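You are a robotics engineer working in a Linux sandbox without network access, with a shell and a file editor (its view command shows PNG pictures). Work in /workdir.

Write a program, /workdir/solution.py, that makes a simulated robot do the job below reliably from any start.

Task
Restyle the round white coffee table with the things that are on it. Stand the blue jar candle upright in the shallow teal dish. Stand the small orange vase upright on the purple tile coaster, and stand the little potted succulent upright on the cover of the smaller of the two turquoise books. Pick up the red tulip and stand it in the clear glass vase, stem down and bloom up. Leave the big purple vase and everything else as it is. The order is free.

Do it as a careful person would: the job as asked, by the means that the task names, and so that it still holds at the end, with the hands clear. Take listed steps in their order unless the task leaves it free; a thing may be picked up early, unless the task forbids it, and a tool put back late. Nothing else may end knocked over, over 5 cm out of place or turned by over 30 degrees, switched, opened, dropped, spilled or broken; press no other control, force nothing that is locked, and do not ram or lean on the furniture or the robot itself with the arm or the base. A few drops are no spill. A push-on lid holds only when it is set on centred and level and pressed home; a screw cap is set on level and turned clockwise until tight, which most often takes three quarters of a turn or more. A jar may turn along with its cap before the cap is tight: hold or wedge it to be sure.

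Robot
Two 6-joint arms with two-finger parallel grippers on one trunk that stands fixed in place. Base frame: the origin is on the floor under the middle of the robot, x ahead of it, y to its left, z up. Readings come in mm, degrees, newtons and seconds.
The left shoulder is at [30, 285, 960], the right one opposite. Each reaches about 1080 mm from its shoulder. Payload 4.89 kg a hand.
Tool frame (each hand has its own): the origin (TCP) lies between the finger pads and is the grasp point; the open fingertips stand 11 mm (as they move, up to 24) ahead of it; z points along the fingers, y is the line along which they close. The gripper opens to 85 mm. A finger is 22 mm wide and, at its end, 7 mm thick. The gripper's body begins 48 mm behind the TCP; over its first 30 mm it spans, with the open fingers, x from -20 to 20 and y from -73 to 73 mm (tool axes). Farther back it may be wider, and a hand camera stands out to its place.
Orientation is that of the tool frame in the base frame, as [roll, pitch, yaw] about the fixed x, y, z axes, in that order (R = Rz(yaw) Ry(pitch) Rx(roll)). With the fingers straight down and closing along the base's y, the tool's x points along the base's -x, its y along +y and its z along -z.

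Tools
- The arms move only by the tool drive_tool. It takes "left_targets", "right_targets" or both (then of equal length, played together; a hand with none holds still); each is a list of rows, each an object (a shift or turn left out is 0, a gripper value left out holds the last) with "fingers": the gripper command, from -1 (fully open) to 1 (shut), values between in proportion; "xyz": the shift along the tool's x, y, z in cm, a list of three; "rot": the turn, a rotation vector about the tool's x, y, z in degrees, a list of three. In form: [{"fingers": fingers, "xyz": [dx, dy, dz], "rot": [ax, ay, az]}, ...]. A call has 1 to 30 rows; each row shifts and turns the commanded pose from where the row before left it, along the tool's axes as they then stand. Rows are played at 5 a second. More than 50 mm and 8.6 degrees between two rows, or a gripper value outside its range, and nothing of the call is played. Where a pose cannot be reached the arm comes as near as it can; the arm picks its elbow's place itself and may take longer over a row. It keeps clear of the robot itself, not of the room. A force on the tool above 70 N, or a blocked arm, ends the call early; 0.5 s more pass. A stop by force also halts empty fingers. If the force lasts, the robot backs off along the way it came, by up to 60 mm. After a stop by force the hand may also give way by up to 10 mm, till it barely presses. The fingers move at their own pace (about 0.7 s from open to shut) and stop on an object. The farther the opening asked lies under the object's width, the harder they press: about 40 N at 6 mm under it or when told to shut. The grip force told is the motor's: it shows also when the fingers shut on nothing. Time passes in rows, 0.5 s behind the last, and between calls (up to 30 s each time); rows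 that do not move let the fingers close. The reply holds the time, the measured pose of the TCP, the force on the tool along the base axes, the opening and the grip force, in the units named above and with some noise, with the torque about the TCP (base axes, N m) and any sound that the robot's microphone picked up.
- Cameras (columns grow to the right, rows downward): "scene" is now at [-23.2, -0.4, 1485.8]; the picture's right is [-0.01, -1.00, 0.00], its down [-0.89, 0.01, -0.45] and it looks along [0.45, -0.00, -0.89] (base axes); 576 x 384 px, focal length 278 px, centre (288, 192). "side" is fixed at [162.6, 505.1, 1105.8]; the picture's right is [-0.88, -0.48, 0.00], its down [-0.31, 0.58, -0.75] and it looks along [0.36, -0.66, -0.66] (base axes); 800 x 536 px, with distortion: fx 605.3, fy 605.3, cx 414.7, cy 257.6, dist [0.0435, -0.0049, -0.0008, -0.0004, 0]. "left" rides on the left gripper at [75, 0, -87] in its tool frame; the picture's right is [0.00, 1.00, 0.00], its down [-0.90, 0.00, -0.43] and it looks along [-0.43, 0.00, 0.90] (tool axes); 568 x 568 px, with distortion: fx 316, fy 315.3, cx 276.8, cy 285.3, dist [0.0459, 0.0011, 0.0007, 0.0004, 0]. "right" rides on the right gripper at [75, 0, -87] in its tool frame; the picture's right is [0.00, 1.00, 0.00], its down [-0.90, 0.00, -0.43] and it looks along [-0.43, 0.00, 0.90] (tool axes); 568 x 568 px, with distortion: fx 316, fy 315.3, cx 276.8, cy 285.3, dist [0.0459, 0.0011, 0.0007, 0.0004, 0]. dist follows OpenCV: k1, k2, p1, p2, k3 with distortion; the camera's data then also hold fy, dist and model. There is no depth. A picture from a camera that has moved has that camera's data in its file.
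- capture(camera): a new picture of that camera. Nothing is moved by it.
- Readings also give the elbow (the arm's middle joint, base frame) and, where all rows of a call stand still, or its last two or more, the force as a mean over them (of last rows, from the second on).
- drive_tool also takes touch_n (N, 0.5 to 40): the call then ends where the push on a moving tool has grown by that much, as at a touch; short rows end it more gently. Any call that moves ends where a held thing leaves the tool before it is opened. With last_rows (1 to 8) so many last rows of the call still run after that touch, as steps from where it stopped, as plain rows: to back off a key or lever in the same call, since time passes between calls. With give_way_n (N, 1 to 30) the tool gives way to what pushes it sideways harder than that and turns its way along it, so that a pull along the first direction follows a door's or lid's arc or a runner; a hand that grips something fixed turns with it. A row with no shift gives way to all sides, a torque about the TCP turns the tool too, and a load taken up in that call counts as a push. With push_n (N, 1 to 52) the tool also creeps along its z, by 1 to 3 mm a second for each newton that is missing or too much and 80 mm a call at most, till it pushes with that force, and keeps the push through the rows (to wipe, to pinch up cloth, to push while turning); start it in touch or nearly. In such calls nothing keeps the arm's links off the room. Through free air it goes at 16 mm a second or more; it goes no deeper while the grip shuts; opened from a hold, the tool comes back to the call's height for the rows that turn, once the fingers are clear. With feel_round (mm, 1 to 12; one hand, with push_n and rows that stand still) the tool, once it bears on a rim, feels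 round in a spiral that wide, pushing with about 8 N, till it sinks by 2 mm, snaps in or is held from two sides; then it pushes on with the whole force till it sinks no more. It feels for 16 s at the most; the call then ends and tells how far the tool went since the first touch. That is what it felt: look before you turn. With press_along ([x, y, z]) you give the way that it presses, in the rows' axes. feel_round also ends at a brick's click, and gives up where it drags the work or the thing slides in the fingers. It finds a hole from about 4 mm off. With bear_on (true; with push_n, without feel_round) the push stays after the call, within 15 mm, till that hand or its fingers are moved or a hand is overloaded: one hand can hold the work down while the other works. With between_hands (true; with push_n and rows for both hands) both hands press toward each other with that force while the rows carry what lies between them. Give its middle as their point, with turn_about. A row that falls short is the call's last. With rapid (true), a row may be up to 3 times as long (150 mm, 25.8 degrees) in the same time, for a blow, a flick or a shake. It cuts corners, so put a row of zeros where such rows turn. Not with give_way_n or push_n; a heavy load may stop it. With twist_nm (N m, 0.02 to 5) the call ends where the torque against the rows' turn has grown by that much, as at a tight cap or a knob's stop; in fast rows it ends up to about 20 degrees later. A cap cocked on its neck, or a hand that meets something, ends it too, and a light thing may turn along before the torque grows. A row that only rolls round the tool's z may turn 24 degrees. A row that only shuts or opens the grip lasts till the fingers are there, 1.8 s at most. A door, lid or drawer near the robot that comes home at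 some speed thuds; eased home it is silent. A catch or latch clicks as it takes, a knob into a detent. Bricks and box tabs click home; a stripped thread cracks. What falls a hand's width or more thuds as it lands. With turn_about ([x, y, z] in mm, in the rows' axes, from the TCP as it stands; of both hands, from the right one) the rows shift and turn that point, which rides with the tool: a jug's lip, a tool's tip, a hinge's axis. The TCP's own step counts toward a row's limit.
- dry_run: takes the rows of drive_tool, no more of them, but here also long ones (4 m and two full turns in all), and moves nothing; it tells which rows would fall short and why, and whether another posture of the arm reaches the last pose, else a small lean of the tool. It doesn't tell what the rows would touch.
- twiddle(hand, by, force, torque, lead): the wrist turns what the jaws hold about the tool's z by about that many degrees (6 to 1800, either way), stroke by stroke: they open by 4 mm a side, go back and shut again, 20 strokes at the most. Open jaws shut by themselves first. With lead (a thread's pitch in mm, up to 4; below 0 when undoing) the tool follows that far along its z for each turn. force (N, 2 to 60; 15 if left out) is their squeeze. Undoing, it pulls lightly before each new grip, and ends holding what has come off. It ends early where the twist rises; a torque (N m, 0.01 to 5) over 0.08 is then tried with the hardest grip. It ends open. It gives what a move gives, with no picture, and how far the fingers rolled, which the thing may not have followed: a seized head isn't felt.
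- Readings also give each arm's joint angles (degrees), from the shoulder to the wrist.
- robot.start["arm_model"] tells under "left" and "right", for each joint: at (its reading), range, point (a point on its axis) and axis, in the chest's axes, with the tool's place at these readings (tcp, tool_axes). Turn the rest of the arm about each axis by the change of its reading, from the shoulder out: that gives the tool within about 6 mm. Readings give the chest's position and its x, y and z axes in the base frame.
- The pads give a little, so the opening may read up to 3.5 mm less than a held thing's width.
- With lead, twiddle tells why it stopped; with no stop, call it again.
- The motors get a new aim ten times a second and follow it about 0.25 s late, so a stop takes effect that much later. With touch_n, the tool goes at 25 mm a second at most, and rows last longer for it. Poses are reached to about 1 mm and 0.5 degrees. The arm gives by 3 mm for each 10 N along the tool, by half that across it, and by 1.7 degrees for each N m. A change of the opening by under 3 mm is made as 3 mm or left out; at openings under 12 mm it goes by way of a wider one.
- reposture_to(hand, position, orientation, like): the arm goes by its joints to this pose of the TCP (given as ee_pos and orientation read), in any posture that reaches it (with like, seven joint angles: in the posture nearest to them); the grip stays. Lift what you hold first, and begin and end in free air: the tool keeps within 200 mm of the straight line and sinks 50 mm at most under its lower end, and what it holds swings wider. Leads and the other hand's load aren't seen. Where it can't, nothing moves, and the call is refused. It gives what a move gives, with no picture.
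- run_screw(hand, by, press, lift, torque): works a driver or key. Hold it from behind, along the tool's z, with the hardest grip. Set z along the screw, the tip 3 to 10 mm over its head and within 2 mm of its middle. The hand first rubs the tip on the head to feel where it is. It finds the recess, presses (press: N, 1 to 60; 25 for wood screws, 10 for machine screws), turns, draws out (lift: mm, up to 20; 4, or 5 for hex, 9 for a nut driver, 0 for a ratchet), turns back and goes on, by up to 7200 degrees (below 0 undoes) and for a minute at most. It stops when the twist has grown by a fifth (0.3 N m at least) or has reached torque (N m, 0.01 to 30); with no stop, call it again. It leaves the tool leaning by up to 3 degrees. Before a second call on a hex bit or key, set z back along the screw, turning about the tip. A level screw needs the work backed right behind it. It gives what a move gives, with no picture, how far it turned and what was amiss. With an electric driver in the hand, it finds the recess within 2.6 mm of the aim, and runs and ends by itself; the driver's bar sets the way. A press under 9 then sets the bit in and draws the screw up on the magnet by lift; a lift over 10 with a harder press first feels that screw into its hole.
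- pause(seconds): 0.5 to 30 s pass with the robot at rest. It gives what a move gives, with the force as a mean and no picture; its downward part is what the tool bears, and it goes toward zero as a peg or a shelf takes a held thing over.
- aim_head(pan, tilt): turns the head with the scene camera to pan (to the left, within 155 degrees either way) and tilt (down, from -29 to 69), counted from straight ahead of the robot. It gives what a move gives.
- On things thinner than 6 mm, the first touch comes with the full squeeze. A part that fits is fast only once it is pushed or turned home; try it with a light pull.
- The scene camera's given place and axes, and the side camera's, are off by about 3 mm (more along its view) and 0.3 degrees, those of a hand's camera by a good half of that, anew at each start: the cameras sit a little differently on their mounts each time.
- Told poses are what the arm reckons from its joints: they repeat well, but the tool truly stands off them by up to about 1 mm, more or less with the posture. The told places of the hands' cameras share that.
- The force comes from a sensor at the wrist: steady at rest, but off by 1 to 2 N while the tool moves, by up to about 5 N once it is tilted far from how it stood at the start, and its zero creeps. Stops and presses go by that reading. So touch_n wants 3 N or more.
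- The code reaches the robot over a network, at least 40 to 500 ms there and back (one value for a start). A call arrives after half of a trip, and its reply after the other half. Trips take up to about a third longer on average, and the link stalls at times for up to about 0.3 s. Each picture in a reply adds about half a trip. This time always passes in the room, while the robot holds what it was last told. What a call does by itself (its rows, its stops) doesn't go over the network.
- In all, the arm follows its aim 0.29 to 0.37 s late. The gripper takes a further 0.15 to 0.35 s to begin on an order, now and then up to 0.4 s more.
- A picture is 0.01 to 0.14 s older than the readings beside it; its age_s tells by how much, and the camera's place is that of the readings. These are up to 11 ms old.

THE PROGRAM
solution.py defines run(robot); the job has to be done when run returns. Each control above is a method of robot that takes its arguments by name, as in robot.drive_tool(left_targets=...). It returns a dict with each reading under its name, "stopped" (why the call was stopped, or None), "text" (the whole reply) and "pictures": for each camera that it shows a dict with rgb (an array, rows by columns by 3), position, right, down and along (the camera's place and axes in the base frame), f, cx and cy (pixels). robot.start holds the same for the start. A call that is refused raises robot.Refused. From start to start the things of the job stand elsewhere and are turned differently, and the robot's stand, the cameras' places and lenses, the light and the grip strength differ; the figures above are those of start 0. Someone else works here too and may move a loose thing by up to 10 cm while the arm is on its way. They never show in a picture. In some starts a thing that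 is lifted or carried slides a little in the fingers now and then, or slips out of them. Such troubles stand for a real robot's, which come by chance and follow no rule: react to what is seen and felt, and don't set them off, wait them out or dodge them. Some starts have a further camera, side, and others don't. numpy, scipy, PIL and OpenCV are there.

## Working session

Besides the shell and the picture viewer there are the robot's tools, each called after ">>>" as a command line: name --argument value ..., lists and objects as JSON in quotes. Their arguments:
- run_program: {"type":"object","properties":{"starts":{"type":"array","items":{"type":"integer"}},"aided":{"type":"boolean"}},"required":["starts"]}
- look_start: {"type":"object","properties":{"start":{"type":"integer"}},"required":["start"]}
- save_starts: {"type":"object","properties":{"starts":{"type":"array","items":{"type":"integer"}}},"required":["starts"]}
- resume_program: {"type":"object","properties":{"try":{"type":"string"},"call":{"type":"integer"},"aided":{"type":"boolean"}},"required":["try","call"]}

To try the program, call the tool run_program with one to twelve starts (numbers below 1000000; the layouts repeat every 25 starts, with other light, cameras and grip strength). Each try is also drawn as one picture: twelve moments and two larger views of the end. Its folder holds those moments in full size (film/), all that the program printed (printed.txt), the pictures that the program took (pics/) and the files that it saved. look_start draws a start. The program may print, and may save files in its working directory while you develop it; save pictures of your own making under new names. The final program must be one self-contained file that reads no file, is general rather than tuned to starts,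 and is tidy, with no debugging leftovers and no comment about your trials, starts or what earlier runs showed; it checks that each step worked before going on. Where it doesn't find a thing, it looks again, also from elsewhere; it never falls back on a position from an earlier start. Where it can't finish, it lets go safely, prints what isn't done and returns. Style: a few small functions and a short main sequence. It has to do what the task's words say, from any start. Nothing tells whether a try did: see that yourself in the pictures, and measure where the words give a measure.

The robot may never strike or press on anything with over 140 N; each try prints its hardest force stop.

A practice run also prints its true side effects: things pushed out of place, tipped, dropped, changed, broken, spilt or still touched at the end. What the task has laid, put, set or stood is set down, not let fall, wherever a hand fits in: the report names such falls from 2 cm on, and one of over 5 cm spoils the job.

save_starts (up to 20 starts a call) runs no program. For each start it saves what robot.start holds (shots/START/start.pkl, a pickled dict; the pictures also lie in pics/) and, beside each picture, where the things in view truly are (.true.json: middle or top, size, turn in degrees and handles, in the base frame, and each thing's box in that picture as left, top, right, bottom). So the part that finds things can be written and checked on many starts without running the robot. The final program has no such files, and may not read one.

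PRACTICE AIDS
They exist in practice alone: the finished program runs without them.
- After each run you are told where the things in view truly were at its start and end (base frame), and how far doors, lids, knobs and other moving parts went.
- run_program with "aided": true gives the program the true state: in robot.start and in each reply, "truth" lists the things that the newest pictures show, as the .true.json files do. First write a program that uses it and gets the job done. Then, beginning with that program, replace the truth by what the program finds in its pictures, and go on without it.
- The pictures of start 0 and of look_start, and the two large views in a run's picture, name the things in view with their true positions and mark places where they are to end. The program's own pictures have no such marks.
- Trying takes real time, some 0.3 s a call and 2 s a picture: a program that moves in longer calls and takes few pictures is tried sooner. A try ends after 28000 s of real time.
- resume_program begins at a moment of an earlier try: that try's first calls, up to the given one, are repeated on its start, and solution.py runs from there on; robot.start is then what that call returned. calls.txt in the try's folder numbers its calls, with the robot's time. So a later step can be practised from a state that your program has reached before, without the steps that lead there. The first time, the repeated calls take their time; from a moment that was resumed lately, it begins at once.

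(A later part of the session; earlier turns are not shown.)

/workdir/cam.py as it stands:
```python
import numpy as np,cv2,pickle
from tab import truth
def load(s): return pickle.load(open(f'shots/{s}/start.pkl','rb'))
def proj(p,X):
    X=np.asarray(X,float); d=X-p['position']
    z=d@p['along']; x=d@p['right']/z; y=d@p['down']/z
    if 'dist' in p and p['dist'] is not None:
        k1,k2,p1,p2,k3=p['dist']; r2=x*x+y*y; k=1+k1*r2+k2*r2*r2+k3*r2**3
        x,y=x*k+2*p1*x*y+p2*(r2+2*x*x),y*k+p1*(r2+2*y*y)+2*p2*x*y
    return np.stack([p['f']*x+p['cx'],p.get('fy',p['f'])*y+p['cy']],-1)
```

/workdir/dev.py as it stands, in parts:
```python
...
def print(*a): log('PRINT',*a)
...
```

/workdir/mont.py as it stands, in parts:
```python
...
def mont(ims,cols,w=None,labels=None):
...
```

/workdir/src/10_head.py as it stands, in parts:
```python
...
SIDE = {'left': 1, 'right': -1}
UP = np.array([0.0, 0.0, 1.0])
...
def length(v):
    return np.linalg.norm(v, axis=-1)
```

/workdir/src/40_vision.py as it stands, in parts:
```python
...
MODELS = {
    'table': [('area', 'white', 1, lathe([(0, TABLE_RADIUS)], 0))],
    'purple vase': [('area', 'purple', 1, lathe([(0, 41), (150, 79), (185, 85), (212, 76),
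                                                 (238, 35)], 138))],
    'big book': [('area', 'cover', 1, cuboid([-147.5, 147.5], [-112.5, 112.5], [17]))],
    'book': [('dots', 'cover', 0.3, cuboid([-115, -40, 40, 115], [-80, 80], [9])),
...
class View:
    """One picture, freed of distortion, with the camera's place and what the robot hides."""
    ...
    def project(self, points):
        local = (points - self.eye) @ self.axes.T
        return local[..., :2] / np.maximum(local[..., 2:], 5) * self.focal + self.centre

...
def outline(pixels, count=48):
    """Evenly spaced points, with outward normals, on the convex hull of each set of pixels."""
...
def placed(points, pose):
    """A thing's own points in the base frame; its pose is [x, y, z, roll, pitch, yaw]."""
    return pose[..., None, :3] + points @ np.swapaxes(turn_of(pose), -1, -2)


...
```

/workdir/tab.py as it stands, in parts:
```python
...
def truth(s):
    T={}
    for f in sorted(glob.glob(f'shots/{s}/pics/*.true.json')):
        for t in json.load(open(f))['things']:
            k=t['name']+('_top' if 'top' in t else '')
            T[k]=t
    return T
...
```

```bash
cd /workdir && cut -c1-190 runs/009_start2/log.txt | head -190
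```

```text
  #1 2.70 l [450.  399.4 900.  -55.   27.2] F [-0.7, -0.2, -1.1] w 85.30 
  #2 5.30 r [ 449.5 -399.   899.3   54.8   27.1] F [0.6, 0.2, 0.5] w 85.30 
SURVEY t 5.30 pic 3 cpu 9 missing [] done [] 
CHOOSE orange vase coaster left (8, 45, 2, 46) [0. 0. 0.] [849.3 132.2 500.  -30.   45. ] [616.2 314.  460.  -30.   45. ]
  #6 18.70 l [791.5 164.1 621.5 -30.2  44.7] F [-0.4, -0.1, -0.3] w 85.30 
  #7 jaws 85 -> 85.30 0.10 [-0.8, 0.1, -0.1]
    fit orange vase [4] [852.2 130.6 502.    0.    0.    0. ] 0.53 err [ 2.2 -0.4  0. ] tilt 0 r125
  #9 23.40 l [796.  163.4 564.6 -29.6  45.2] F [-1.0, -0.3, -0.1] w 85.30 
    fit orange vase [5] [880.1 223.3 502.    0.    0.    0. ] 0.40 err [2.1 1.3 0. ] tilt 0 r125
  #11 26.10 l [795.2 163.6 623.2 -30.1  44.6] F [-0.8, -0.9, -0.8] w 85.30 
CHOOSE orange vase coaster left (8, 45, 2, 46) [0. 0. 0.] [879.7 225.3 500.  -80.   45. ] [617.6 315.  460.  -80.   45. ]
  #12 28.60 l [868.7 288.3 623.1 -80.3  45.3] F [-0.8, 0.6, -1.5] w 85.30 
  #13 jaws 85 -> 85.30 0.10 [-1.0, 0.2, -1.2]
    fit orange vase [6] [878.8 221.8 502.    0.    0.    0. ] 0.75 err [ 0.8 -0.2  0. ] tilt 0 r125
  #15 33.50 l [867.5 285.9 563.4 -79.7  44.8] F [-1.3, 0.8, -1.0] w 85.30 
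    fit orange vase [7] [878.8 221.6 502.    0.    0.    0. ] 0.81 err [ 0.8 -0.4  0. ] tilt 0 r125
  #17 36.70 l [873.  255.  532.7 -80.1  45.1] F [-1.0, 0.6, -0.9] w 85.30 
    fit orange vase [8] [878.7 221.5 502.    0.    0.    0. ] 0.77 err [ 0.7 -0.5  0. ] tilt 0 r125
  #19 40.50 l [877.8 224.5 500.5 -80.1  45.1] F [-1.7, 0.4, -0.5] w 85.30 
    fit orange vase [9] [879.1 215.8 496.  -86.    0.  179.9] 0.58 err [ 0.1 -6.2 -6. ] tilt 0 r125
  #21 44.70 l [867.  285.3 622.2 -80.1  45. ] F [-0.9, 0.2, -1.2] w 85.30 
PRINT orange vase: there is no room to take it or to set it down
  #22 48.20 l [449.5 397.1 900.5 -54.6  27.1] F [-1.0, 0.3, -0.9] w 85.30 
SURVEY t 48.20 pic 12 cpu 6 missing [] done [] 
CHOOSE orange vase coaster left (8, 45, 2, 46) [0. 0. 0.] [882.9 225.3 500.  -90.   45. ] [619.1 315.1 460.  -90.   45. ]
  #26 59.50 l [881.6 289.  621.6 -90.2  45. ] F [-1.2, 0.6, -0.9] w 85.30 
  #27 jaws 85 -> 85.30 0.10 [-1.3, 0.5, -0.7]
    fit orange vase [13] [878.8 222.3 502.    0.    0.    0. ] 0.77 err [-0.2 -0.7  0. ] tilt 0 r125
  #29 65.20 l [878.7 287.  564.2 -90.2  44.8] F [-1.2, 0.9, -0.5] w 85.30 
    fit orange vase [14] [879.  222.1 502.    0.    0.    0. ] 0.79 err [ 0.  -0.9  0. ] tilt 0 r125
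  #31 68.50 l [878.9 255.7 531.7 -89.7  45.3] F [-1.3, 1.0, -0.7] w 85.30 
    fit orange vase [15] [879.  222.3 502.    0.    0.    0. ] 0.75 err [ 0.  -0.7  0. ] tilt 0 r125
  #33 72.20 l [878.7 224.5 500.2 -90.   45.1] F [-1.2, 1.3, -0.6] w 85.30 
    fit orange vase [16] [880.  216.8 496.  -86.    0.  186.2] 0.58 err [ 1.  -6.2 -6. ] tilt 0 r125
  #35 76.30 l [879.2 287.3 623.6 -89.9  45. ] F [-1.4, 0.9, -1.3] w 85.30 
PRINT orange vase: there is no room to take it or to set it down
  #36 80.20 l [450.1 400.  899.5 -54.9  26.9] F [-0.5, -0.1, -0.6] w 85.30 
SURVEY t 80.20 pic 19 cpu 6 missing [] done [] 
CHOOSE orange vase coaster left (8, 45, 2, 46) [0. 0. 0.] [884.5 227.3 500.  -90.   45. ] [619.6 315.5 460.  -90.   45. ]
  #40 90.40 l [882.8 288.9 622.8 -90.3  45. ] F [-1.1, 0.5, -1.1] w 85.30 
  #41 jaws 85 -> 85.30 0.10 [-1.2, 0.8, -1.2]
    fit orange vase [20] [879.1 224.8 502.    0.    0.    0. ] 0.76 err [ 0.1 -0.2  0. ] tilt 0 r125
  #43 95.20 l [879.6 291.1 563.6 -90.2  45.1] F [-1.4, 0.4, -1.2] w 85.30 
    fit orange vase [21] [879.1 224.2 502.    0.    0.    0. ] 0.79 err [ 0.1 -0.8  0. ] tilt 0 r125
  #45 98.50 l [879.1 258.  531.6 -89.7  45. ] F [-1.0, 0.6, -0.8] w 85.30 
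    fit orange vase [22] [879.  224.4 502.    0.    0.    0. ] 0.74 err [-0.  -0.6  0. ] tilt 0 r125
  #47 102.30 l [879.3 226.2 499.5 -90.2  45.1] F [-1.0, 0.8, -1.1] w 85.30 
    fit orange vase [23] [879.8 223.9 502.    0.    0.    0. ] 0.58 err [ 0.8 -1.1  0. ] tilt 0 r125
  #49 jaws 0 -> 84.80 23.60 [-1.0, 1.0, -0.5]
  #50 106.90 l [878.9 226.1 539.8 -90.2  45.1] F [-0.6, 0.7, -3.2] w 84.80 
    hold orange vase [24, 25, 26] slid 3.39 [879.4 222.3 539.3   0.    0.    0. ] 0.58 err [ 0.4 -2.7 -2.7] tilt 0
  #54 111.70 l [619.3 317.1 523.2 -90.1  45.3] F [-1.0, 0.4, -3.0] w 84.80 
    hold orange vase [27, 28, 29] slid 0.83 [619.7 312.6 522.2  -0.2   0.1   0.1] 0.50 err [ 0.7 -3.4 -3.8] tilt 0
    fit coaster [27, 28, 29] [616.1 315.8 408.    0.    0.    0. ] 0.49 err [0.1 0.8 0. ] tilt 0 r125
  #58 113.90 l [615.4 319.7 523.7 -89.8  44.7] F [-1.0, 0.4, -3.3] w 84.80 
  #59 116.70 l [615.8 320.6 473.9 -89.8  45.3] F [-0.6, 0.8, -2.5] w 84.80 
  #60 119.90 l [616.3 320.6 459.7 -89.8  45.3] F [-1.3, 0.5, -0.5] w 84.80 STOP stopped in row 13 (left hand): the force on the tool changed by as much as 
    hold orange vase [30, 31, 32] slid 10.75 [616.8 323.9 466.1  -0.2  -0.1   0.3] 0.51 err [0.8 4.9 4.1] tilt 0
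    fit coaster [30, 31, 32] [617.4 319.7 408.    0.    0.    0. ] 0.32 err [1.4 4.7 0. ] tilt 0 r125
  #65 jaws 85 -> 85.30 0.00 [-1.0, 0.6, -0.7]
  #66 127.00 l [615.5 352.2 491.3 -90.3  45.3] F [-0.6, 0.0, -1.1] w 85.30 
  #67 128.40 l [616.7 384.6 522.8 -90.3  45.3] F [-0.7, 0.8, -1.0] w 85.30 
  #68 130.10 l [616.4 384.6 583.6 -90.5  45.2] F [-1.0, 0.5, -1.0] w 85.30 
  #69 132.70 l [451.3 399.5 900.4 -55.   26.8] F [-0.5, 0.1, -1.2] w 85.30 
SURVEY t 132.70 pic 35 cpu 6 missing [] done ['orange vase'] 
CHOOSE candle dish left (4, 30, 0, 56) [0. 0. 0.] [ 572.6    6.6  458.  -130.    30. ] [ 566.8  140.6  464.  -130.    30. ]
  #73 142.60 l [ 600.1   40.1  596.5 -130.3   30.3] F [-0.4, 1.3, -0.4] w 85.30 
  #74 jaws 85 -> 85.30 0.10 [-0.4, 1.3, -0.3]
    fit candle [36] [570.5   3.6 444.5   0.    0.    0. ] 0.52 err [-0.5 -0.4  0.5] tilt 0 r125
  #76 147.40 l [ 600.2   38.2  536.  -129.8   29.9] F [-0.2, 1.0, -0.2] w 85.30 
    fit candle [37] [570.1   3.  444.5   0.    0.    0. ] 0.52 err [-0.9 -1.   0.5] tilt 0 r125
  #78 150.50 l [ 585.    20.3  497.  -129.8   29.9] F [-0.6, 1.2, 0.1] w 85.30 
    fit candle [38] [569.9   2.1 444.5   0.    0.    0. ] 0.53 err [-1.1 -1.9  0.5] tilt 0 r125
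  #80 154.30 l [ 569.2    1.9  458.3 -130.2   30.1] F [-0.5, 0.9, -0.1] w 85.30 
    fit candle [39] [569.9   3.7 444.5   0.    0.    0. ] 0.43 err [-1.1 -0.3  0.5] tilt 0 r125
  #82 jaws 0 -> 74.30 23.40 [-0.7, 0.9, -0.2]
  #83 159.10 l [ 569.4    2.1  498.2 -130.2   30.1] F [-0.6, 0.9, -4.3] w 74.30 
    hold candle [40, 41, 42] slid 0.96 [570.2   3.3 483.7   0.1   0.1  -0.1] 0.52 err [-0.8 -0.7 -0.3] tilt 0
  #87 163.10 l [ 565.9  139.3  525.7 -130.    29.8] F [-0.7, 0.9, -4.1] w 74.30 
    hold candle [43, 44, 45] slid 0.14 [566.6 140.6 511.1   0.3  -0.1   0.2] 0.52 err [-1.4 -0.4 -0.9] tilt 0
    fit dish [43, 44, 45] [565.6 141.3 417.5   0.    0.    0. ] 0.74 err [ 0.6  0.3 -0.5] tilt 0 r125
  #91 165.40 l [ 565.3  140.2  524.8 -130.1   30.3] F [-1.0, 1.0, -4.0] w 74.30 
  #92 168.20 l [ 564.9  140.4  477.9 -130.1   29.9] F [-0.8, 0.7, -4.2] w 74.30 
  #93 171.20 l [ 565.1  140.   464.5 -130.1   29.9] F [-0.2, 0.8, -3.6] w 74.30 STOP stopped in row 11 (left hand): the force on the tool changed by as much as 
    hold candle [46, 47, 48] slid 2.82 [563.1 140.  449.7   0.    0.3   0.1] 0.37 err [-3.9 -2.  -1.3] tilt 0
    fit dish [46, 47, 48] [563.2 140.9 417.5   0.    0.    0. ] 0.56 err [-1.8 -0.1 -0.5] tilt 0 r125
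  #98 jaws 85 -> 84.80 0.00 [-0.4, 0.8, -0.3]
  #99 177.90 l [ 579.6  157.1  503.  -130.    30.7] F [-0.8, 0.9, -0.8] w 84.80 
  #100 179.30 l [ 594.1  175.4  542.5 -130.1   30.3] F [-0.4, 0.3, -0.7] w 84.80 
  #101 180.70 l [ 594.   174.3  602.5 -129.9   30.1] F [-0.7, 0.7, -0.4] w 84.80 
  #102 183.90 l [450.2 399.8 900.2 -54.8  27.2] F [0.0, 0.4, -0.7] w 84.80 
SURVEY t 183.90 pic 51 cpu 7 missing [] done ['orange vase', 'candle'] 
CHOOSE succulent book right (8, 45, 0, 55) [-30.   0.   0.] [ 731.1 -229.9  457.   120.    45. ] [826.6 152.3 509.   20.   45. ]
  #106 194.60 r [ 761.8 -285.6  580.9  120.1   45.1] F [2.7, -0.6, -1.0] w 85.30 
  #107 jaws 85 -> 85.30 0.10 [2.6, -0.4, -0.6]
    fit succulent [52] [ 727.7 -231.9  454.5    0.     0.     0. ] 0.45 err [-2.3  2.1  0.5] tilt 0 r125
  #109 199.50 r [ 760.2 -287.2  520.3  119.9   45.1] F [3.2, -0.5, -0.5] w 85.30 
    fit succulent [53] [ 729.8 -233.6  454.5    0.     0.     0. ] 0.51 err [-0.2  0.4  0.5] tilt 0 r125
  #111 202.70 r [ 745.8 -261.2  489.3  120.    45.1] F [3.3, 0.3, -0.2] w 85.30 
    fit succulent [54] [ 729.2 -232.9  454.5    0.     0.     0. ] 0.51 err [-0.8  1.1  0.5] tilt 0 r125
  #113 206.60 r [ 729.  -233.5  457.   119.9   44.6] F [3.1, -0.4, -0.5] w 85.30 
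    fit succulent [55] [ 735.9 -283.7  454.5    0.     0.     0. ] 0.43 err [  5.9 -49.7   0.5] tilt 0 BIG r125
  #115 210.70 r [ 760.8 -288.4  580.3  119.9   45. ] F [2.9, -0.6, -0.7] w 85.30 
CHOOSE succulent book right (8, 45, 0, 55) [-30.   0.   0.] [ 735.9 -283.7  457.    70.    45. ] [826.6 152.3 509.   20.   45. ]
  #116 213.40 r [ 714.6 -343.1  580.7   70.3   45.3] F [2.2, 0.5, 0.4] w 85.30 
  #117 jaws 85 -> 85.30 0.10 [2.0, 0.7, 0.8]
    fit succulent [56] [ 730.7 -229.9  454.5    0.     0.     0. ] 0.42 err [0.7 4.1 0.5] tilt 0 r125
  #119 216.10 r [ 713.9 -344.2  580.    69.8   44.9] F [2.1, 0.4, 0.8] w 85.30 
CHOOSE succulent book right (8, 45, 0, 55) [-30.   0.   0.] [ 730.7 -229.9  457.   120.    45. ] [826.6 152.3 509.   20.   45. ]
  #120 218.80 r [ 762.2 -284.7  580.6  120.2   45.2] F [2.7, -0.4, -0.9] w 85.30 
  #121 jaws 85 -> 85.30 0.00 [2.8, -0.3, -1.1]
    fit succulent [57] [ 727.7 -231.3  454.5    0.     0.     0. ] 0.43 err [-2.3  2.7  0.5] tilt 0 r125
  #123 223.70 r [ 759.9 -286.4  520.8  120.    45.1] F [3.5, 0.4, -0.6] w 85.30 
    fit succulent [58] [ 730.2 -233.5  454.5    0.     0.     0. ] 0.52 err [0.2 0.5 0.5] tilt 0 r125
  #125 226.80 r [ 746.5 -260.9  488.7  120.1   44.7] F [3.1, 0.0, -0.4] w 85.30 
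    fit succulent [59] [ 729.1 -232.9  454.5    0.     0.     0. ] 0.52 err [-0.9  1.1  0.5] tilt 0 r125
  #127 230.50 r [ 728.8 -233.2  456.8  119.7   45.2] F [3.6, -0.2, -0.5] w 85.30 
    fit succulent [60] [ 735.6 -283.5  454.5    0.     0.     0. ] 0.42 err [  5.6 -49.5   0.5] tilt 0 BIG r125
  #129 234.50 r [ 760.2 -287.5  580.1  120.2   45.1] F [2.8, 0.1, -1.4] w 85.30 
PRINT succulent: the jaws could not be brought round it
  #130 238.70 r [ 450.5 -398.1  901.3   54.9   26.9] F [0.8, 0.8, 0.8] w 85.30 
SURVEY t 238.70 pic 63 cpu 6 missing [] done ['orange vase', 'candle'] 
CHOOSE succulent book right (8, 45, 0, 55) [-30.   0.   0.] [ 729.6 -230.5  457.   120.    45. ] [825.  152.2 509.   20.   45. ]
  #134 249.30 r [ 761.1 -286.8  580.6  119.8   45. ] F [2.7, -0.5, -1.0] w 85.30 
  #135 jaws 85 -> 85.30 0.00 [2.3, -0.5, -1.1]
    fit succulent [64] [ 727.6 -231.8  454.5    0.     0.     0. ] 0.43 err [-2.4  2.2  0.5] tilt 0 r125
  #137 255.10 r [ 759.4 -286.1  520.5  120.4   45.1] F [2.9, -0.1, -0.7] w 85.30 
    fit succulent [65] [ 729.5 -233.6  454.5    0.     0.     0. ] 0.50 err [-0.5  0.4  0.5] tilt 0 r125
  #139 258.20 r [ 744.8 -260.9  488.5  119.9   45.2] F [3.1, -0.8, -0.4] w 85.30 
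    fit succulent [66] [ 729.  -233.1  454.5    0.     0.     0. ] 0.52 err [-1.   0.9  0.5] tilt 0 r125
  #141 262.00 r [ 729.8 -233.8  457.1  119.8   44.6] F [2.8, -0.1, -0.2] w 85.30 
    fit succulent [67] [ 736.1 -283.6  454.5    0.     0.     0. ] 0.43 err [  6.1 -49.6   0.5] tilt 0 BIG r125
  #143 266.00 r [ 761.1 -288.3  581.4  120.3   45. ] F [3.0, -0.9, -1.2] w 85.30 
CHOOSE succulent book right (8, 45, 0, 55) [-30.   0.   0.] [ 736.1 -283.6  457.    60.    45. ] [825.  152.2 509.   20.   45. ]
  #144 268.80 r [ 704.  -338.9  580.8   59.8   44.8] F [1.1, 0.3, 1.1] w 85.30 
  #145 jaws 85 -> 85.30 0.00 [1.4, 0.5, 0.9]
    fit succulent [68] [ 732.6 -226.4  454.5    0.     0.     0. ] 0.40 err [2.6 7.6 0.5] tilt 0 r125
  #147 271.30 r [ 703.8 -338.7  580.6   59.9   44.9] F [1.2, 0.4, 0.9] w 85.30 
CHOOSE succulent book right (8, 45, 0, 55) [-35. -55.   0.] [ 732.6 -226.4  457.   120.    45. ] [820.   97.2 509.  -10.   45. ]
  #148 274.10 r [ 764.6 -280.1  580.4  120.3   45.3] F [2.7, -0.9, -1.7] w 85.30 
  #149 jaws 85 -> 85.30 0.00 [2.8, -1.0, -1.1]
    fit succulent [69] [ 725.9 -229.   454.5    0.     0.     0. ] 0.40 err [-4.1  5.   0.5] tilt 0 r125
  #151 279.20 r [ 757.9 -285.1  520.2  119.8   44.8] F [3.1, -0.2, -0.5] w 85.30 
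    fit succulent [70] [ 726.6 -228.3  454.5    0.     0.     0. ] 0.53 err [-3.4  5.7  0.5] tilt 0 r125
  #153 282.40 r [ 742.2 -255.5  488.8  119.8   44.9] F [3.5, -0.5, -1.0] w 85.30 
    fit succulent [71] [ 726.5 -229.6  454.5    0.     0.     0. ] 0.47 err [-3.5  4.4  0.5] tilt 0 r125
  #155 286.30 r [ 727.7 -230.8  458.7  120.3   45.2] F [3.5, -0.6, -0.8] w 85.30 STOP stopped in row 12 (right hand): the force on the tool changed by as much as
    fit succulent [72] [ 728.9 -232.5  454.5    0.     0.     0. ] 0.41 err [-1.1  1.5  0.5] tilt 0 r125
  #157 jaws 0 -> 81.70 23.20 [2.5, -0.5, -0.3]
  #158 290.60 r [ 726.9 -231.   499.1  120.3   45.4] F [3.1, -0.2, -4.5] w 81.70 
    hold succulent [73, 74, 75] slid 2.28 [ 727.9 -232.6  497.2   -0.     0.5    0. ] 0.56 err [-1.1  1.4  2.2] tilt 1
  #162 299.00 r [821.   96.9 568.3 -10.   45.3] F [0.1, 1.1, -1.6] w 81.70 
    hold succulent [76, 77, 78] slid 0.98 [ 818.4   97.7  566.2   -0.1    0.4 -130.3] 0.55 err [-0.6  0.7  2.2] tilt 0
    fit book [76, 77, 78] [857.6 151.8 445.    0.    0.   86.4] 0.60 err [2.6 0.8 0. ] tilt 0 r110
  #166 301.90 r [826.5  95.5 569.1 -10.1  45.2] F [-0.4, 1.8, -1.5] w 81.70 
  #167 304.80 r [825.3  94.8 520.6 -10.1  45.5] F [-0.5, 1.2, -0.5] w 81.70 
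  #168 307.50 r [825.1  96.4 511.  -10.   45.2] F [-0.5, 1.1, 0.0] w 81.70 STOP stopped in row 10 (right hand): the force on the tool changed by as much as
    hold succulent [79, 80, 81] slid 0.69 [ 823.3   97.4  509.1   -0.1    0.2 -130.4] 0.55 err [1.3 0.4 2.1] tilt 0
    fit book [79, 80, 81] [857.9 150.4 445.    0.    0.   86.4] 0.57 err [ 2.9 -0.6  0. ] tilt 0 r110
  #173 jaws 85 -> 85.30 0.10 [-0.7, 0.8, 1.6]
  #174 314.70 r [794.5 101.6 542.9 -10.1  44.9] F [-0.1, 1.5, 1.5] w 85.30 
  #175 316.20 r [762.5 107.5 574.7  -9.9  45.3] F [0.1, 1.0, 1.7] w 85.30 
  #176 317.90 r [762.  107.4 634.6 -10.3  45.3] F [-0.1, 1.6, 1.2] w 85.30 
  #177 322.30 r [ 450.8 -399.6  900.2   54.9   27.3] F [1.0, 0.3, 1.1] w 85.30 
SURVEY t 322.30 pic 84 cpu 5 missing [] done ['orange vase', 'candle', 'succulent'] 
CHOOSE tulip glass right (4, 55, 6, 278) [0. 0. 0.] [454.7 -72.9 432.1 -89.7 -32. ] [ 613.4 -194.1  692.   -90.    55. ]
  #181 333.80 r [ 452.4 -122.3  568.   -89.7  -31.7] F [2.5, 0.1, 0.4] w 85.30 
  #182 jaws 24 -> 23.50 0.00 [2.0, 0.3, 0.4]
    fit tulip [85] [442.6 159.9 421.   87.    0.  188.7] 0.98 err [-13.4 133.9   0. ] tilt 7 BIG r125
  #184 337.80 r [ 455.1 -120.5  567.9  -89.8  -32. ] F [1.5, 0.1, 0.3] w 23.50 
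CHOOSE tulip glass left (4, 55, 6, 278) [0. 0. 0.] [427.8 256.3 432.1  98.7 -32. ] [ 607.4 -200.1  692.     0.    55. ]
  #185 343.40 r [ 451.2 -401.4  900.5   55.1   27.2] F [0.5, 0.8, 0.5] w 23.50 
  #186 349.10 l [419.8 303.2 569.2  98.5 -31.7] F [-0.3, 0.8, -0.5] w 84.80 
  #187 jaws 24 -> 23.90 0.10 [-0.7, 0.8, -1.0]
    fit tulip [86] [452.8  34.1 421.  -87.    0.  180.7] 0.98 err [-3.2  8.1  0. ] tilt 7 r125
  #189 352.80 l [420.4 303.7 567.9  98.6 -32.2] F [-0.8, 0.6, -0.9] w 23.90 
CHOOSE tulip glass right (4, 55, 6, 278) [0. 0. 0.] [454.  -63.5 432.1 -89.3 -32. ] [ 613.4 -194.1  692.   -90.    55. ]
  #190 358.40 l [448.9 400.3 899.9 -54.5  27.2] F [-0.3, 0.3, -1.1] w 24.40 
  #191 363.90 r [ 452.4 -111.   567.8  -88.8  -32.1] F [1.7, 0.2, 0.9] w 23.50 
  #192 jaws 24 -> 23.50 0.00 [1.5, 0.2, 1.2]
    fit tulip [87] [497.  -84.7 421.   87.    0.   10.7] 0.88 err [  41.  -110.7    0. ] tilt 7 BIG r125
  #194 366.60 r [ 454.6 -111.3  569.1  -89.4  -31.8] F [1.5, 0.2, 0.4] w 23.50 
PRINT tulip: the jaws could not be brought round it
  #195 jaws 85 -> 84.80 0.10 [-0.4, 0.1, -0.9]
  #196 373.70 r [ 450.5 -400.6  898.8   55.    27.2] F [0.9, 0.8, 0.9] w 23.50 
  #197 jaws 85 -> 85.30 0.10 [1.0, 0.9, 0.6]
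SURVEY t 375.60 pic 90 cpu 5 missing [] done ['orange vase', 'candle', 'succulent'] 
CHOOSE tulip glass right (4, 55, 6, 278) [0. 0. 0.] [453.5 -72.6 432.1 -89.8 -32. ] [ 612.4 -195.4  692.   -90.    55. ]
  #201 386.50 r [ 452.4 -120.8  568.   -89.8  -31.7] F [1.4, -0.5, 0.1] w 85.30 
  #202 jaws 24 -> 23.90 0.10 [1.1, -0.3, 0.0]
```

```bash
cd /workdir && cat vt.py | head -60; cat mont.py; grep -n "tulip" runs/009_start3/log.txt | cut -c1-170 | head -50; grep -c "" runs/009_start3/log.txt; grep -n "BIG\|PRINT" runs/009_start3/log.txt | cut -c1-170 | head -30
```

```text
exec(''.join(open(f'src/{n}.py').read() for n in ('10_head','20_plan','40_vision')))
import pickle,glob,time,sys
from cam import load,truth
from mont import mont
np.set_printoptions(suppress=True,precision=1,linewidth=200)
NAMES={'orange vase':'small orange vase','candle':'jar candle','succulent':'succulent','dish':'teal dish','coaster':'tile coaster','glass':'glass vase','purple vase':'purple vase','book':'Sea Glass book','big book':'Coastal Houses book','tulip':'red tulip'}
def mkview(p,hand=False,shift=None):
    axes=np.array([p['right'],p['down'],p['along']]); v=View(p,p['position'].copy(),axes)
    if hand:
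        R=axes.T@CAMERA_AXES; tcp=p['position']-R@CAMERA_PLACE
        v.eye=v.eye+R[:,1]*(off_centre(p) if shift is None else shift)
        for s in (-1,1):
            v.hide(tcp+cuboid([-13,13],[s*41,s*57],[-30,13])@R.T); v.hide(tcp+cuboid([-20,22],[s*36,s*78],[-75,-22])@R.T)
        v.hide(tcp+cuboid([-30,22],[-45,45],[-75,-48])@R.T)
    return v
def tpos(T,name):
    t=next((x for x in T if x['name']==NAMES[name] and 'centre' in x),None)
    if t is None: return None
    c=np.array(t['centre'],float); c[2]=np.mean(t['foot_top_z']); return np.r_[c,0,0,t['yaw']]
def draw(v,name,pose,im=None,col=(0,255,0)):
    if im is None: im=((v.rgb*(.5+.5*v.open[...,None]))[...,::-1]*255).astype(np.uint8).copy()
    for kind,c,w,pts in MODELS[name]:
        px=v.project(placed(pts,pose[None])); px=px[0] if kind=='dots' else outline(px)[0][0]
        for q in px:
            if abs(q).max()<2000: cv2.circle(im,tuple((q*16).astype(int)),12,col,-1,cv2.LINE_AA,4)
    return im
import cv2,numpy as np,sys
def mont(ims,cols,w=None,labels=None):
    out=[]
    for i,im in enumerate(ims):
        if isinstance(im,str): im=cv2.imread(im)
        if w: im=cv2.resize(im,(w,int(im.shape[0]*w/im.shape[1])),interpolation=cv2.INTER_AREA if w<im.shape[1] else cv2.INTER_CUBIC)
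        im=im.copy()
        if labels: cv2.putText(im,str(labels[i]),(5,18),0,0.6,(0,0,0),3);cv2.putText(im,str(labels[i]),(5,18),0,0.6,(0,255,255),1)
        out.append(im)
    H=max(o.shape[0] for o in out);W=max(o.shape[1] for o in out)
    rows=(len(out)+cols-1)//cols
    M=np.zeros((rows*H,cols*W,3),np.uint8)
    for i,o in enumerate(out): M[i//cols*H:i//cols*H+o.shape[0],i%cols*W:i%cols*W+o.shape[1]]=o
    return M
125:CHOOSE tulip glass right (0, 65, 6, 278) [0. 0. 0.] [406.6 -70.  432.1 -89.8 -22. ] [ 550.3 -161.   692.   -90.    65. ]
128:    fit tulip [66] [423.5 135.9 421.  -87.    0.    2.3] 0.89 err [ 17.5 104.9   0. ] tilt 7 BIG r125
130:CHOOSE tulip glass left (4, 55, 6, 278) [0. 0. 0.] [419.6 233.4 432.1  92.3 -32. ] [ 545.1 -164.   692.   -30.    55. ]
134:    fit tulip [67] [403.7  28.9 421.  -87.    0.  180.2] 1.06 err [-2.3 -2.1  0. ] tilt 7 r125
136:CHOOSE tulip glass right (4, 55, 6, 278) [0. 0. 0.] [404.1 -68.6 432.1 -89.8 -32. ] [ 550.3 -161.   692.   -90.    55. ]
140:    fit tulip [68] [391.  164.6 421.   87.    0.  188.7] 0.98 err [-15.  133.6   0. ] tilt 7 BIG r125
142:PRINT tulip: the jaws could not be brought round it
147:CHOOSE tulip glass right (0, 65, 6, 278) [0. 0. 0.] [405.3 -71.  432.1 -89.9 -22. ] [ 548.6 -161.5  692.   -90.    65. ]
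150:    fit tulip [72] [423.9 133.8 421.  -87.    0.    2.1] 0.90 err [ 17.9 102.8   0. ] tilt 7 BIG r125
152:CHOOSE tulip glass left (4, 55, 6, 278) [0. 0. 0.] [420.3 231.3 432.1  92.1 -32. ] [ 543.4 -164.5  692.   -30.    55. ]
156:    fit tulip [73] [445.5  -8.8 421.   87.    0.   12.2] 0.99 err [ 39.5 -39.8   0. ] tilt 7 BIG r125
158:PRINT tulip: there is no room to take it or to set it down
164:CHOOSE tulip glass right (0, 65, 6, 278) [0. 0. 0.] [405.6 -71.8 432.1 -89.9 -22. ] [ 548.6 -163.7  692.   -90.    65. ]
167:    fit tulip [77] [423.9 133.  421.  -87.    0.    2.2] 0.90 err [ 17.9 102.    0. ] tilt 7 BIG r125
169:CHOOSE tulip glass left (4, 55, 6, 278) [0. 0. 0.] [420.1 230.4 432.1  92.2 -32. ] [ 543.4 -166.7  692.   -30.    55. ]
173:    fit tulip [78] [403.5  29.1 421.  -87.    0.  180.2] 1.06 err [-2.5 -1.9  0. ] tilt 7 r125
175:CHOOSE tulip glass right (4, 55, 6, 278) [0. 0. 0.] [403.8 -68.5 432.1 -89.8 -32. ] [ 548.6 -163.7  692.   -90.    55. ]
179:    fit tulip [79] [391.  165.8 421.   87.    0.  188.8] 0.98 err [-15.  134.8   0. ] tilt 7 BIG r125
181:PRINT tulip: the jaws could not be brought round it
186:CHOOSE tulip glass left (0, 45, 6, 278) [0. 0. 0.] [406.3 -71.  432.1 -89.8 -42. ] [ 548.9 -162.9  692.   -90.    45. ]
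189:    fit tulip [83] [ 453.  -103.7  421.    87.     0.    11.9] 0.86 err [  47.  -134.7    0. ] tilt 7 BIG r125
191:PRINT tulip: there is no room to take it or to set it down
195:CHOOSE tulip glass right (4, 55, 6, 278) [0. 0. 0.] [406.2 -70.9 432.1 -89.8 -32. ] [ 548.7 -163.2  692.   -90.    55. ]
198:    fit tulip [87] [391.3 166.4 421.   87.    0.  188.7] 0.98 err [-14.7 135.4   0. ] tilt 7 BIG r125
200:PRINT tulip: there is no room to take it or to set it down
204:PRINT Not done: tulip
205
13:    fit orange vase [7] [819.6 142.6 502.    0.    0.    0. ] 0.40 err [19.6  5.6  0. ] tilt 0 BIG r125
29:    fit orange vase [12] [819.1 143.1 502.    0.    0.    0. ] 0.41 err [18.1  6.1  0. ] tilt 0 BIG r125
31:PRINT orange vase: the jaws could not be brought round it
80:    hold candle [42, 43, 44] slid 8.20 [519.6 140.8 448.   -0.    0.    0.1] 0.34 err [ 6.6 -7.2 -3. ] tilt 0 BIG
91:    fit succulent [48] [ 686.6 -176.9  446.   -79.     0.   173.1] 0.41 err [ 6.6 52.1 -8. ] tilt 0 BIG r125
128:    fit tulip [66] [423.5 135.9 421.  -87.    0.    2.3] 0.89 err [ 17.5 104.9   0. ] tilt 7 BIG r125
140:    fit tulip [68] [391.  164.6 421.   87.    0.  188.7] 0.98 err [-15.  133.6   0. ] tilt 7 BIG r125
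142:PRINT tulip: the jaws could not be brought round it
150:    fit tulip [72] [423.9 133.8 421.  -87.    0.    2.1] 0.90 err [ 17.9 102.8   0. ] tilt 7 BIG r125
156:    fit tulip [73] [445.5  -8.8 421.   87.    0.   12.2] 0.99 err [ 39.5 -39.8   0. ] tilt 7 BIG r125
158:PRINT tulip: there is no room to take it or to set it down
167:    fit tulip [77] [423.9 133.  421.  -87.    0.    2.2] 0.90 err [ 17.9 102.    0. ] tilt 7 BIG r125
179:    fit tulip [79] [391.  165.8 421.   87.    0.  188.8] 0.98 err [-15.  134.8   0. ] tilt 7 BIG r125
181:PRINT tulip: the jaws could not be brought round it
189:    fit tulip [83] [ 453.  -103.7  421.    87.     0.    11.9] 0.86 err [  47.  -134.7    0. ] tilt 7 BIG r125
191:PRINT tulip: there is no room to take it or to set it down
198:    fit tulip [87] [391.3 166.4 421.   87.    0.  188.7] 0.98 err [-14.7 135.4   0. ] tilt 7 BIG r125
200:PRINT tulip: there is no room to take it or to set it down
204:PRINT Not done: tulip
```

```bash
cd /workdir && cat > rv.py <<'E'
exec(''.join(open(f'/workdir/src/{n}.py').read() for n in ('10_head','20_plan','40_vision','42_bot','45_scene','50_task')))
import pickle,glob,time,sys
from mont import mont
np.set_printoptions(suppress=True,precision=1,linewidth=200)
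NAMES={'orange vase':'small orange vase','candle':'jar candle','succulent':'succulent','dish':'teal dish','coaster':'tile coaster','glass':'glass vase','purple vase':'purple vase','book':'Sea Glass book','big book':'Coastal Houses book','tulip':'red tulip'}
def lv(run,k):
    f=glob.glob('/workdir/runs/%s/%03d_*.pkl'%(run,k))[0]; d=pickle.load(open(f,'rb'))
    v=View(d['pic'],d['eye'],d['axes']); v.open=d['open'].astype(np.float32)/255; v.truth=d['truth']; v.reply=d['reply']; v.k=k; v.cam=f.split('_')[-1][:-4]
    return v
def at(run,k):
    fs=[f for f in sorted(glob.glob('/workdir/runs/%s/*_scene_at.pk'%run)) if int(f.split('/')[-1][:3])<=k]
    return pickle.load(open(fs[-1],'rb'))
def base(v): return ((v.rgb*(.5+.5*v.open[...,None]))[...,::-1]*255).astype(np.uint8).copy()
def draw(v,name,pose,im=None,col=(0,255,0)):
    if im is None: im=base(v)
    for kind,c,w,pts in MODELS[name]:
        px=v.project(placed(pts,np.array(pose,float)[None])); px=px[0] if kind=='dots' else outline(px)[0][0]
        for q in px:
            if abs(q).max()<2000: cv2.circle(im,tuple((q*16).astype(int)),20,col,-1,cv2.LINE_AA,4)
    return im
E
cat > a.py <<'E'
from rv import *
ims=[]
for run,k,name,p in [('009_start2',9,'orange vase',[879.1,215.8,496,-86,0,179.9]),('009_start2',55,'succulent',[735.9,-283.7,454.5,0,0,0]),('009_start2',85,'tulip',[442.6,159.9,421,87,0,188.7]),('009_start2',86,'tulip',[452.8,34.1,421,-87,0,180.7]),('009_start3',7,'orange vase',[819.6,142.6,502,0,0,0]),('009_start3',66,'tulip',[423.5,135.9,421,-87,0,2.3])]:
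    v=lv(run,k); im=draw(v,name,p,col=(0,0,255)); 
    if name=='tulip': im=draw(v,name,at(run,k)[name],im,(255,255,0))
    else: im=draw(v,name,np.r_[v.truth[NAMES[name]]['centre'],0,0,0],im,(255,255,0))
    ims.append(im)
cv2.imwrite('v/a.png',mont(ims,3,500))
E
python3 a.py
```

```text
(no output)
```

View /workdir/v/a.png

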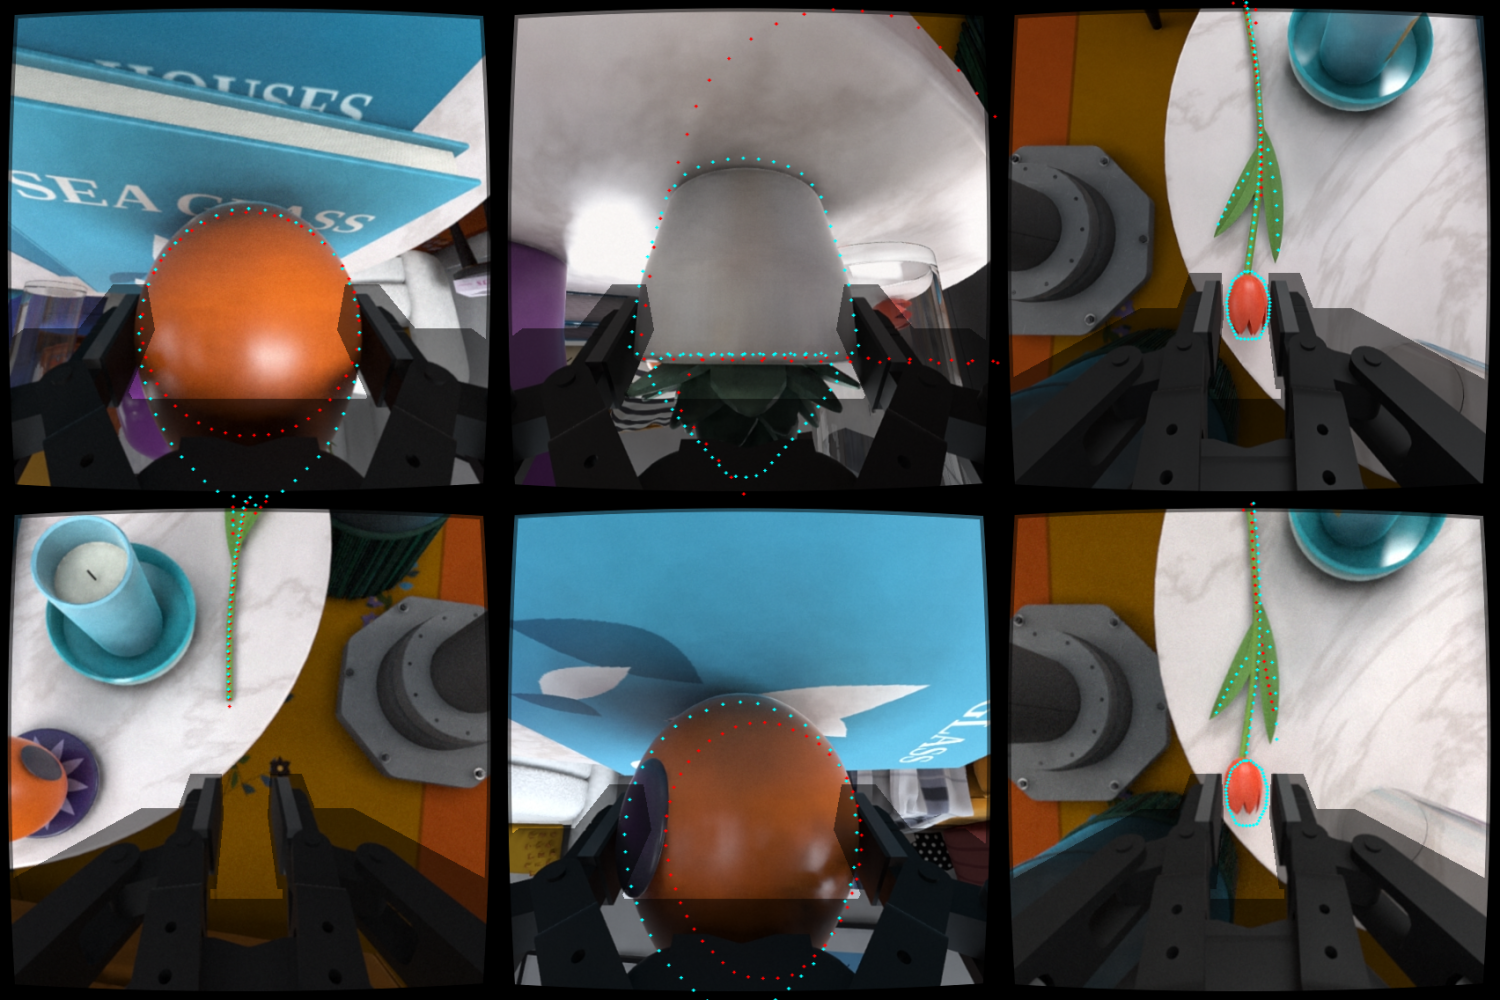

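```bash
cd /workdir && ls runs | tr '\n' ' '; for s in 1 5 9 10; do f=$(ls -d runs/00[56]_start$s | tail -1); echo == $f; grep -i "slid\|held\|hold\|left the" $f/log.txt 2>/dev/null | cut -c1-200 | head -12; done
```

```text
003_start0 004_start0 005_start1 006_start10 006_start2 006_start3 006_start4 006_start5 006_start7 006_start8 006_start9 007_start0 007_start2 007_start3 007_start6 008_start25 008_start26 008_start27 008_start28 008_start29 008_start30 008_start31 008_start32 008_start33 008_start34 008_start35 008_start36 009_start2 009_start3 == runs/005_start1
== runs/006_start5
== runs/006_start9
101.5 right carry [ 789.5 -328.4  641.7   87.8   44.9] F [0.6, 0.7, 2.3] w 30.7 1.0 stopped in row 8 (right hand): the held thing left the tool; the commanded pose is now the measured one ['heard: thu
== runs/006_start10
58.4 left carry [617.3 -64.4 513.2 -40.5  15. ] F [1.1, 2.2, 0.6] w 64.5 0.0 stopped in row 3 (left hand): the held thing left the tool; the commanded pose is now the measured one 
116.0 right carry [ 681.1 -320.5  588.9   95.7   45. ] F [-1.8, -0.2, 0.9] w 31.5 0.1 stopped in row 5 (right hand): the held thing left the tool; the commanded pose is now the measured one 
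137.7 right carry [ 680.7 -322.8  587.3   96.7   45.2] F [-2.0, 0.3, 0.7] w 42.9 2.4 stopped in row 5 (right hand): the held thing left the tool; the commanded pose is now the measured one 
```

```bash
cd /workdir && cat > a.py <<'E'
from rv import *
for run in ['005_start1','006_start5','006_start9','006_start10']:
    print(run)
    for f in sorted(glob.glob('runs/%s/*.pkl'%run)):
        pic,T,r=pickle.load(open(f,'rb'))
        for h in SIDE:
            if h+'_ee_pos' in r and r.get(h+'_grasp_force',0)>10 and f.split('/')[-1].split('_')[1]==h:
                p=np.array(r[h+'_ee_pos']); R=Rotation.from_euler('xyz',r[h+'_orientation'],degrees=True)
                for t in T:
                    if 'centre' in t and t['name'] in ('small orange vase','jar candle','succulent') and length(np.array(t['centre'])-p)<60:
                        d=np.array(t['centre'])-p; y=R.as_matrix()[:,1]; a=np.cross(y,UP)
                        print('  ',f.split('/')[-1],t['name'],'ahead %.1f side %.1f up %.1f'%(d@a,d@y,d[2]),'tilt',t['tilt'],'w',r[h+'_gripper_width'])
E
python3 a.py
```

```text
005_start1
006_start5
006_start9
006_start10
```

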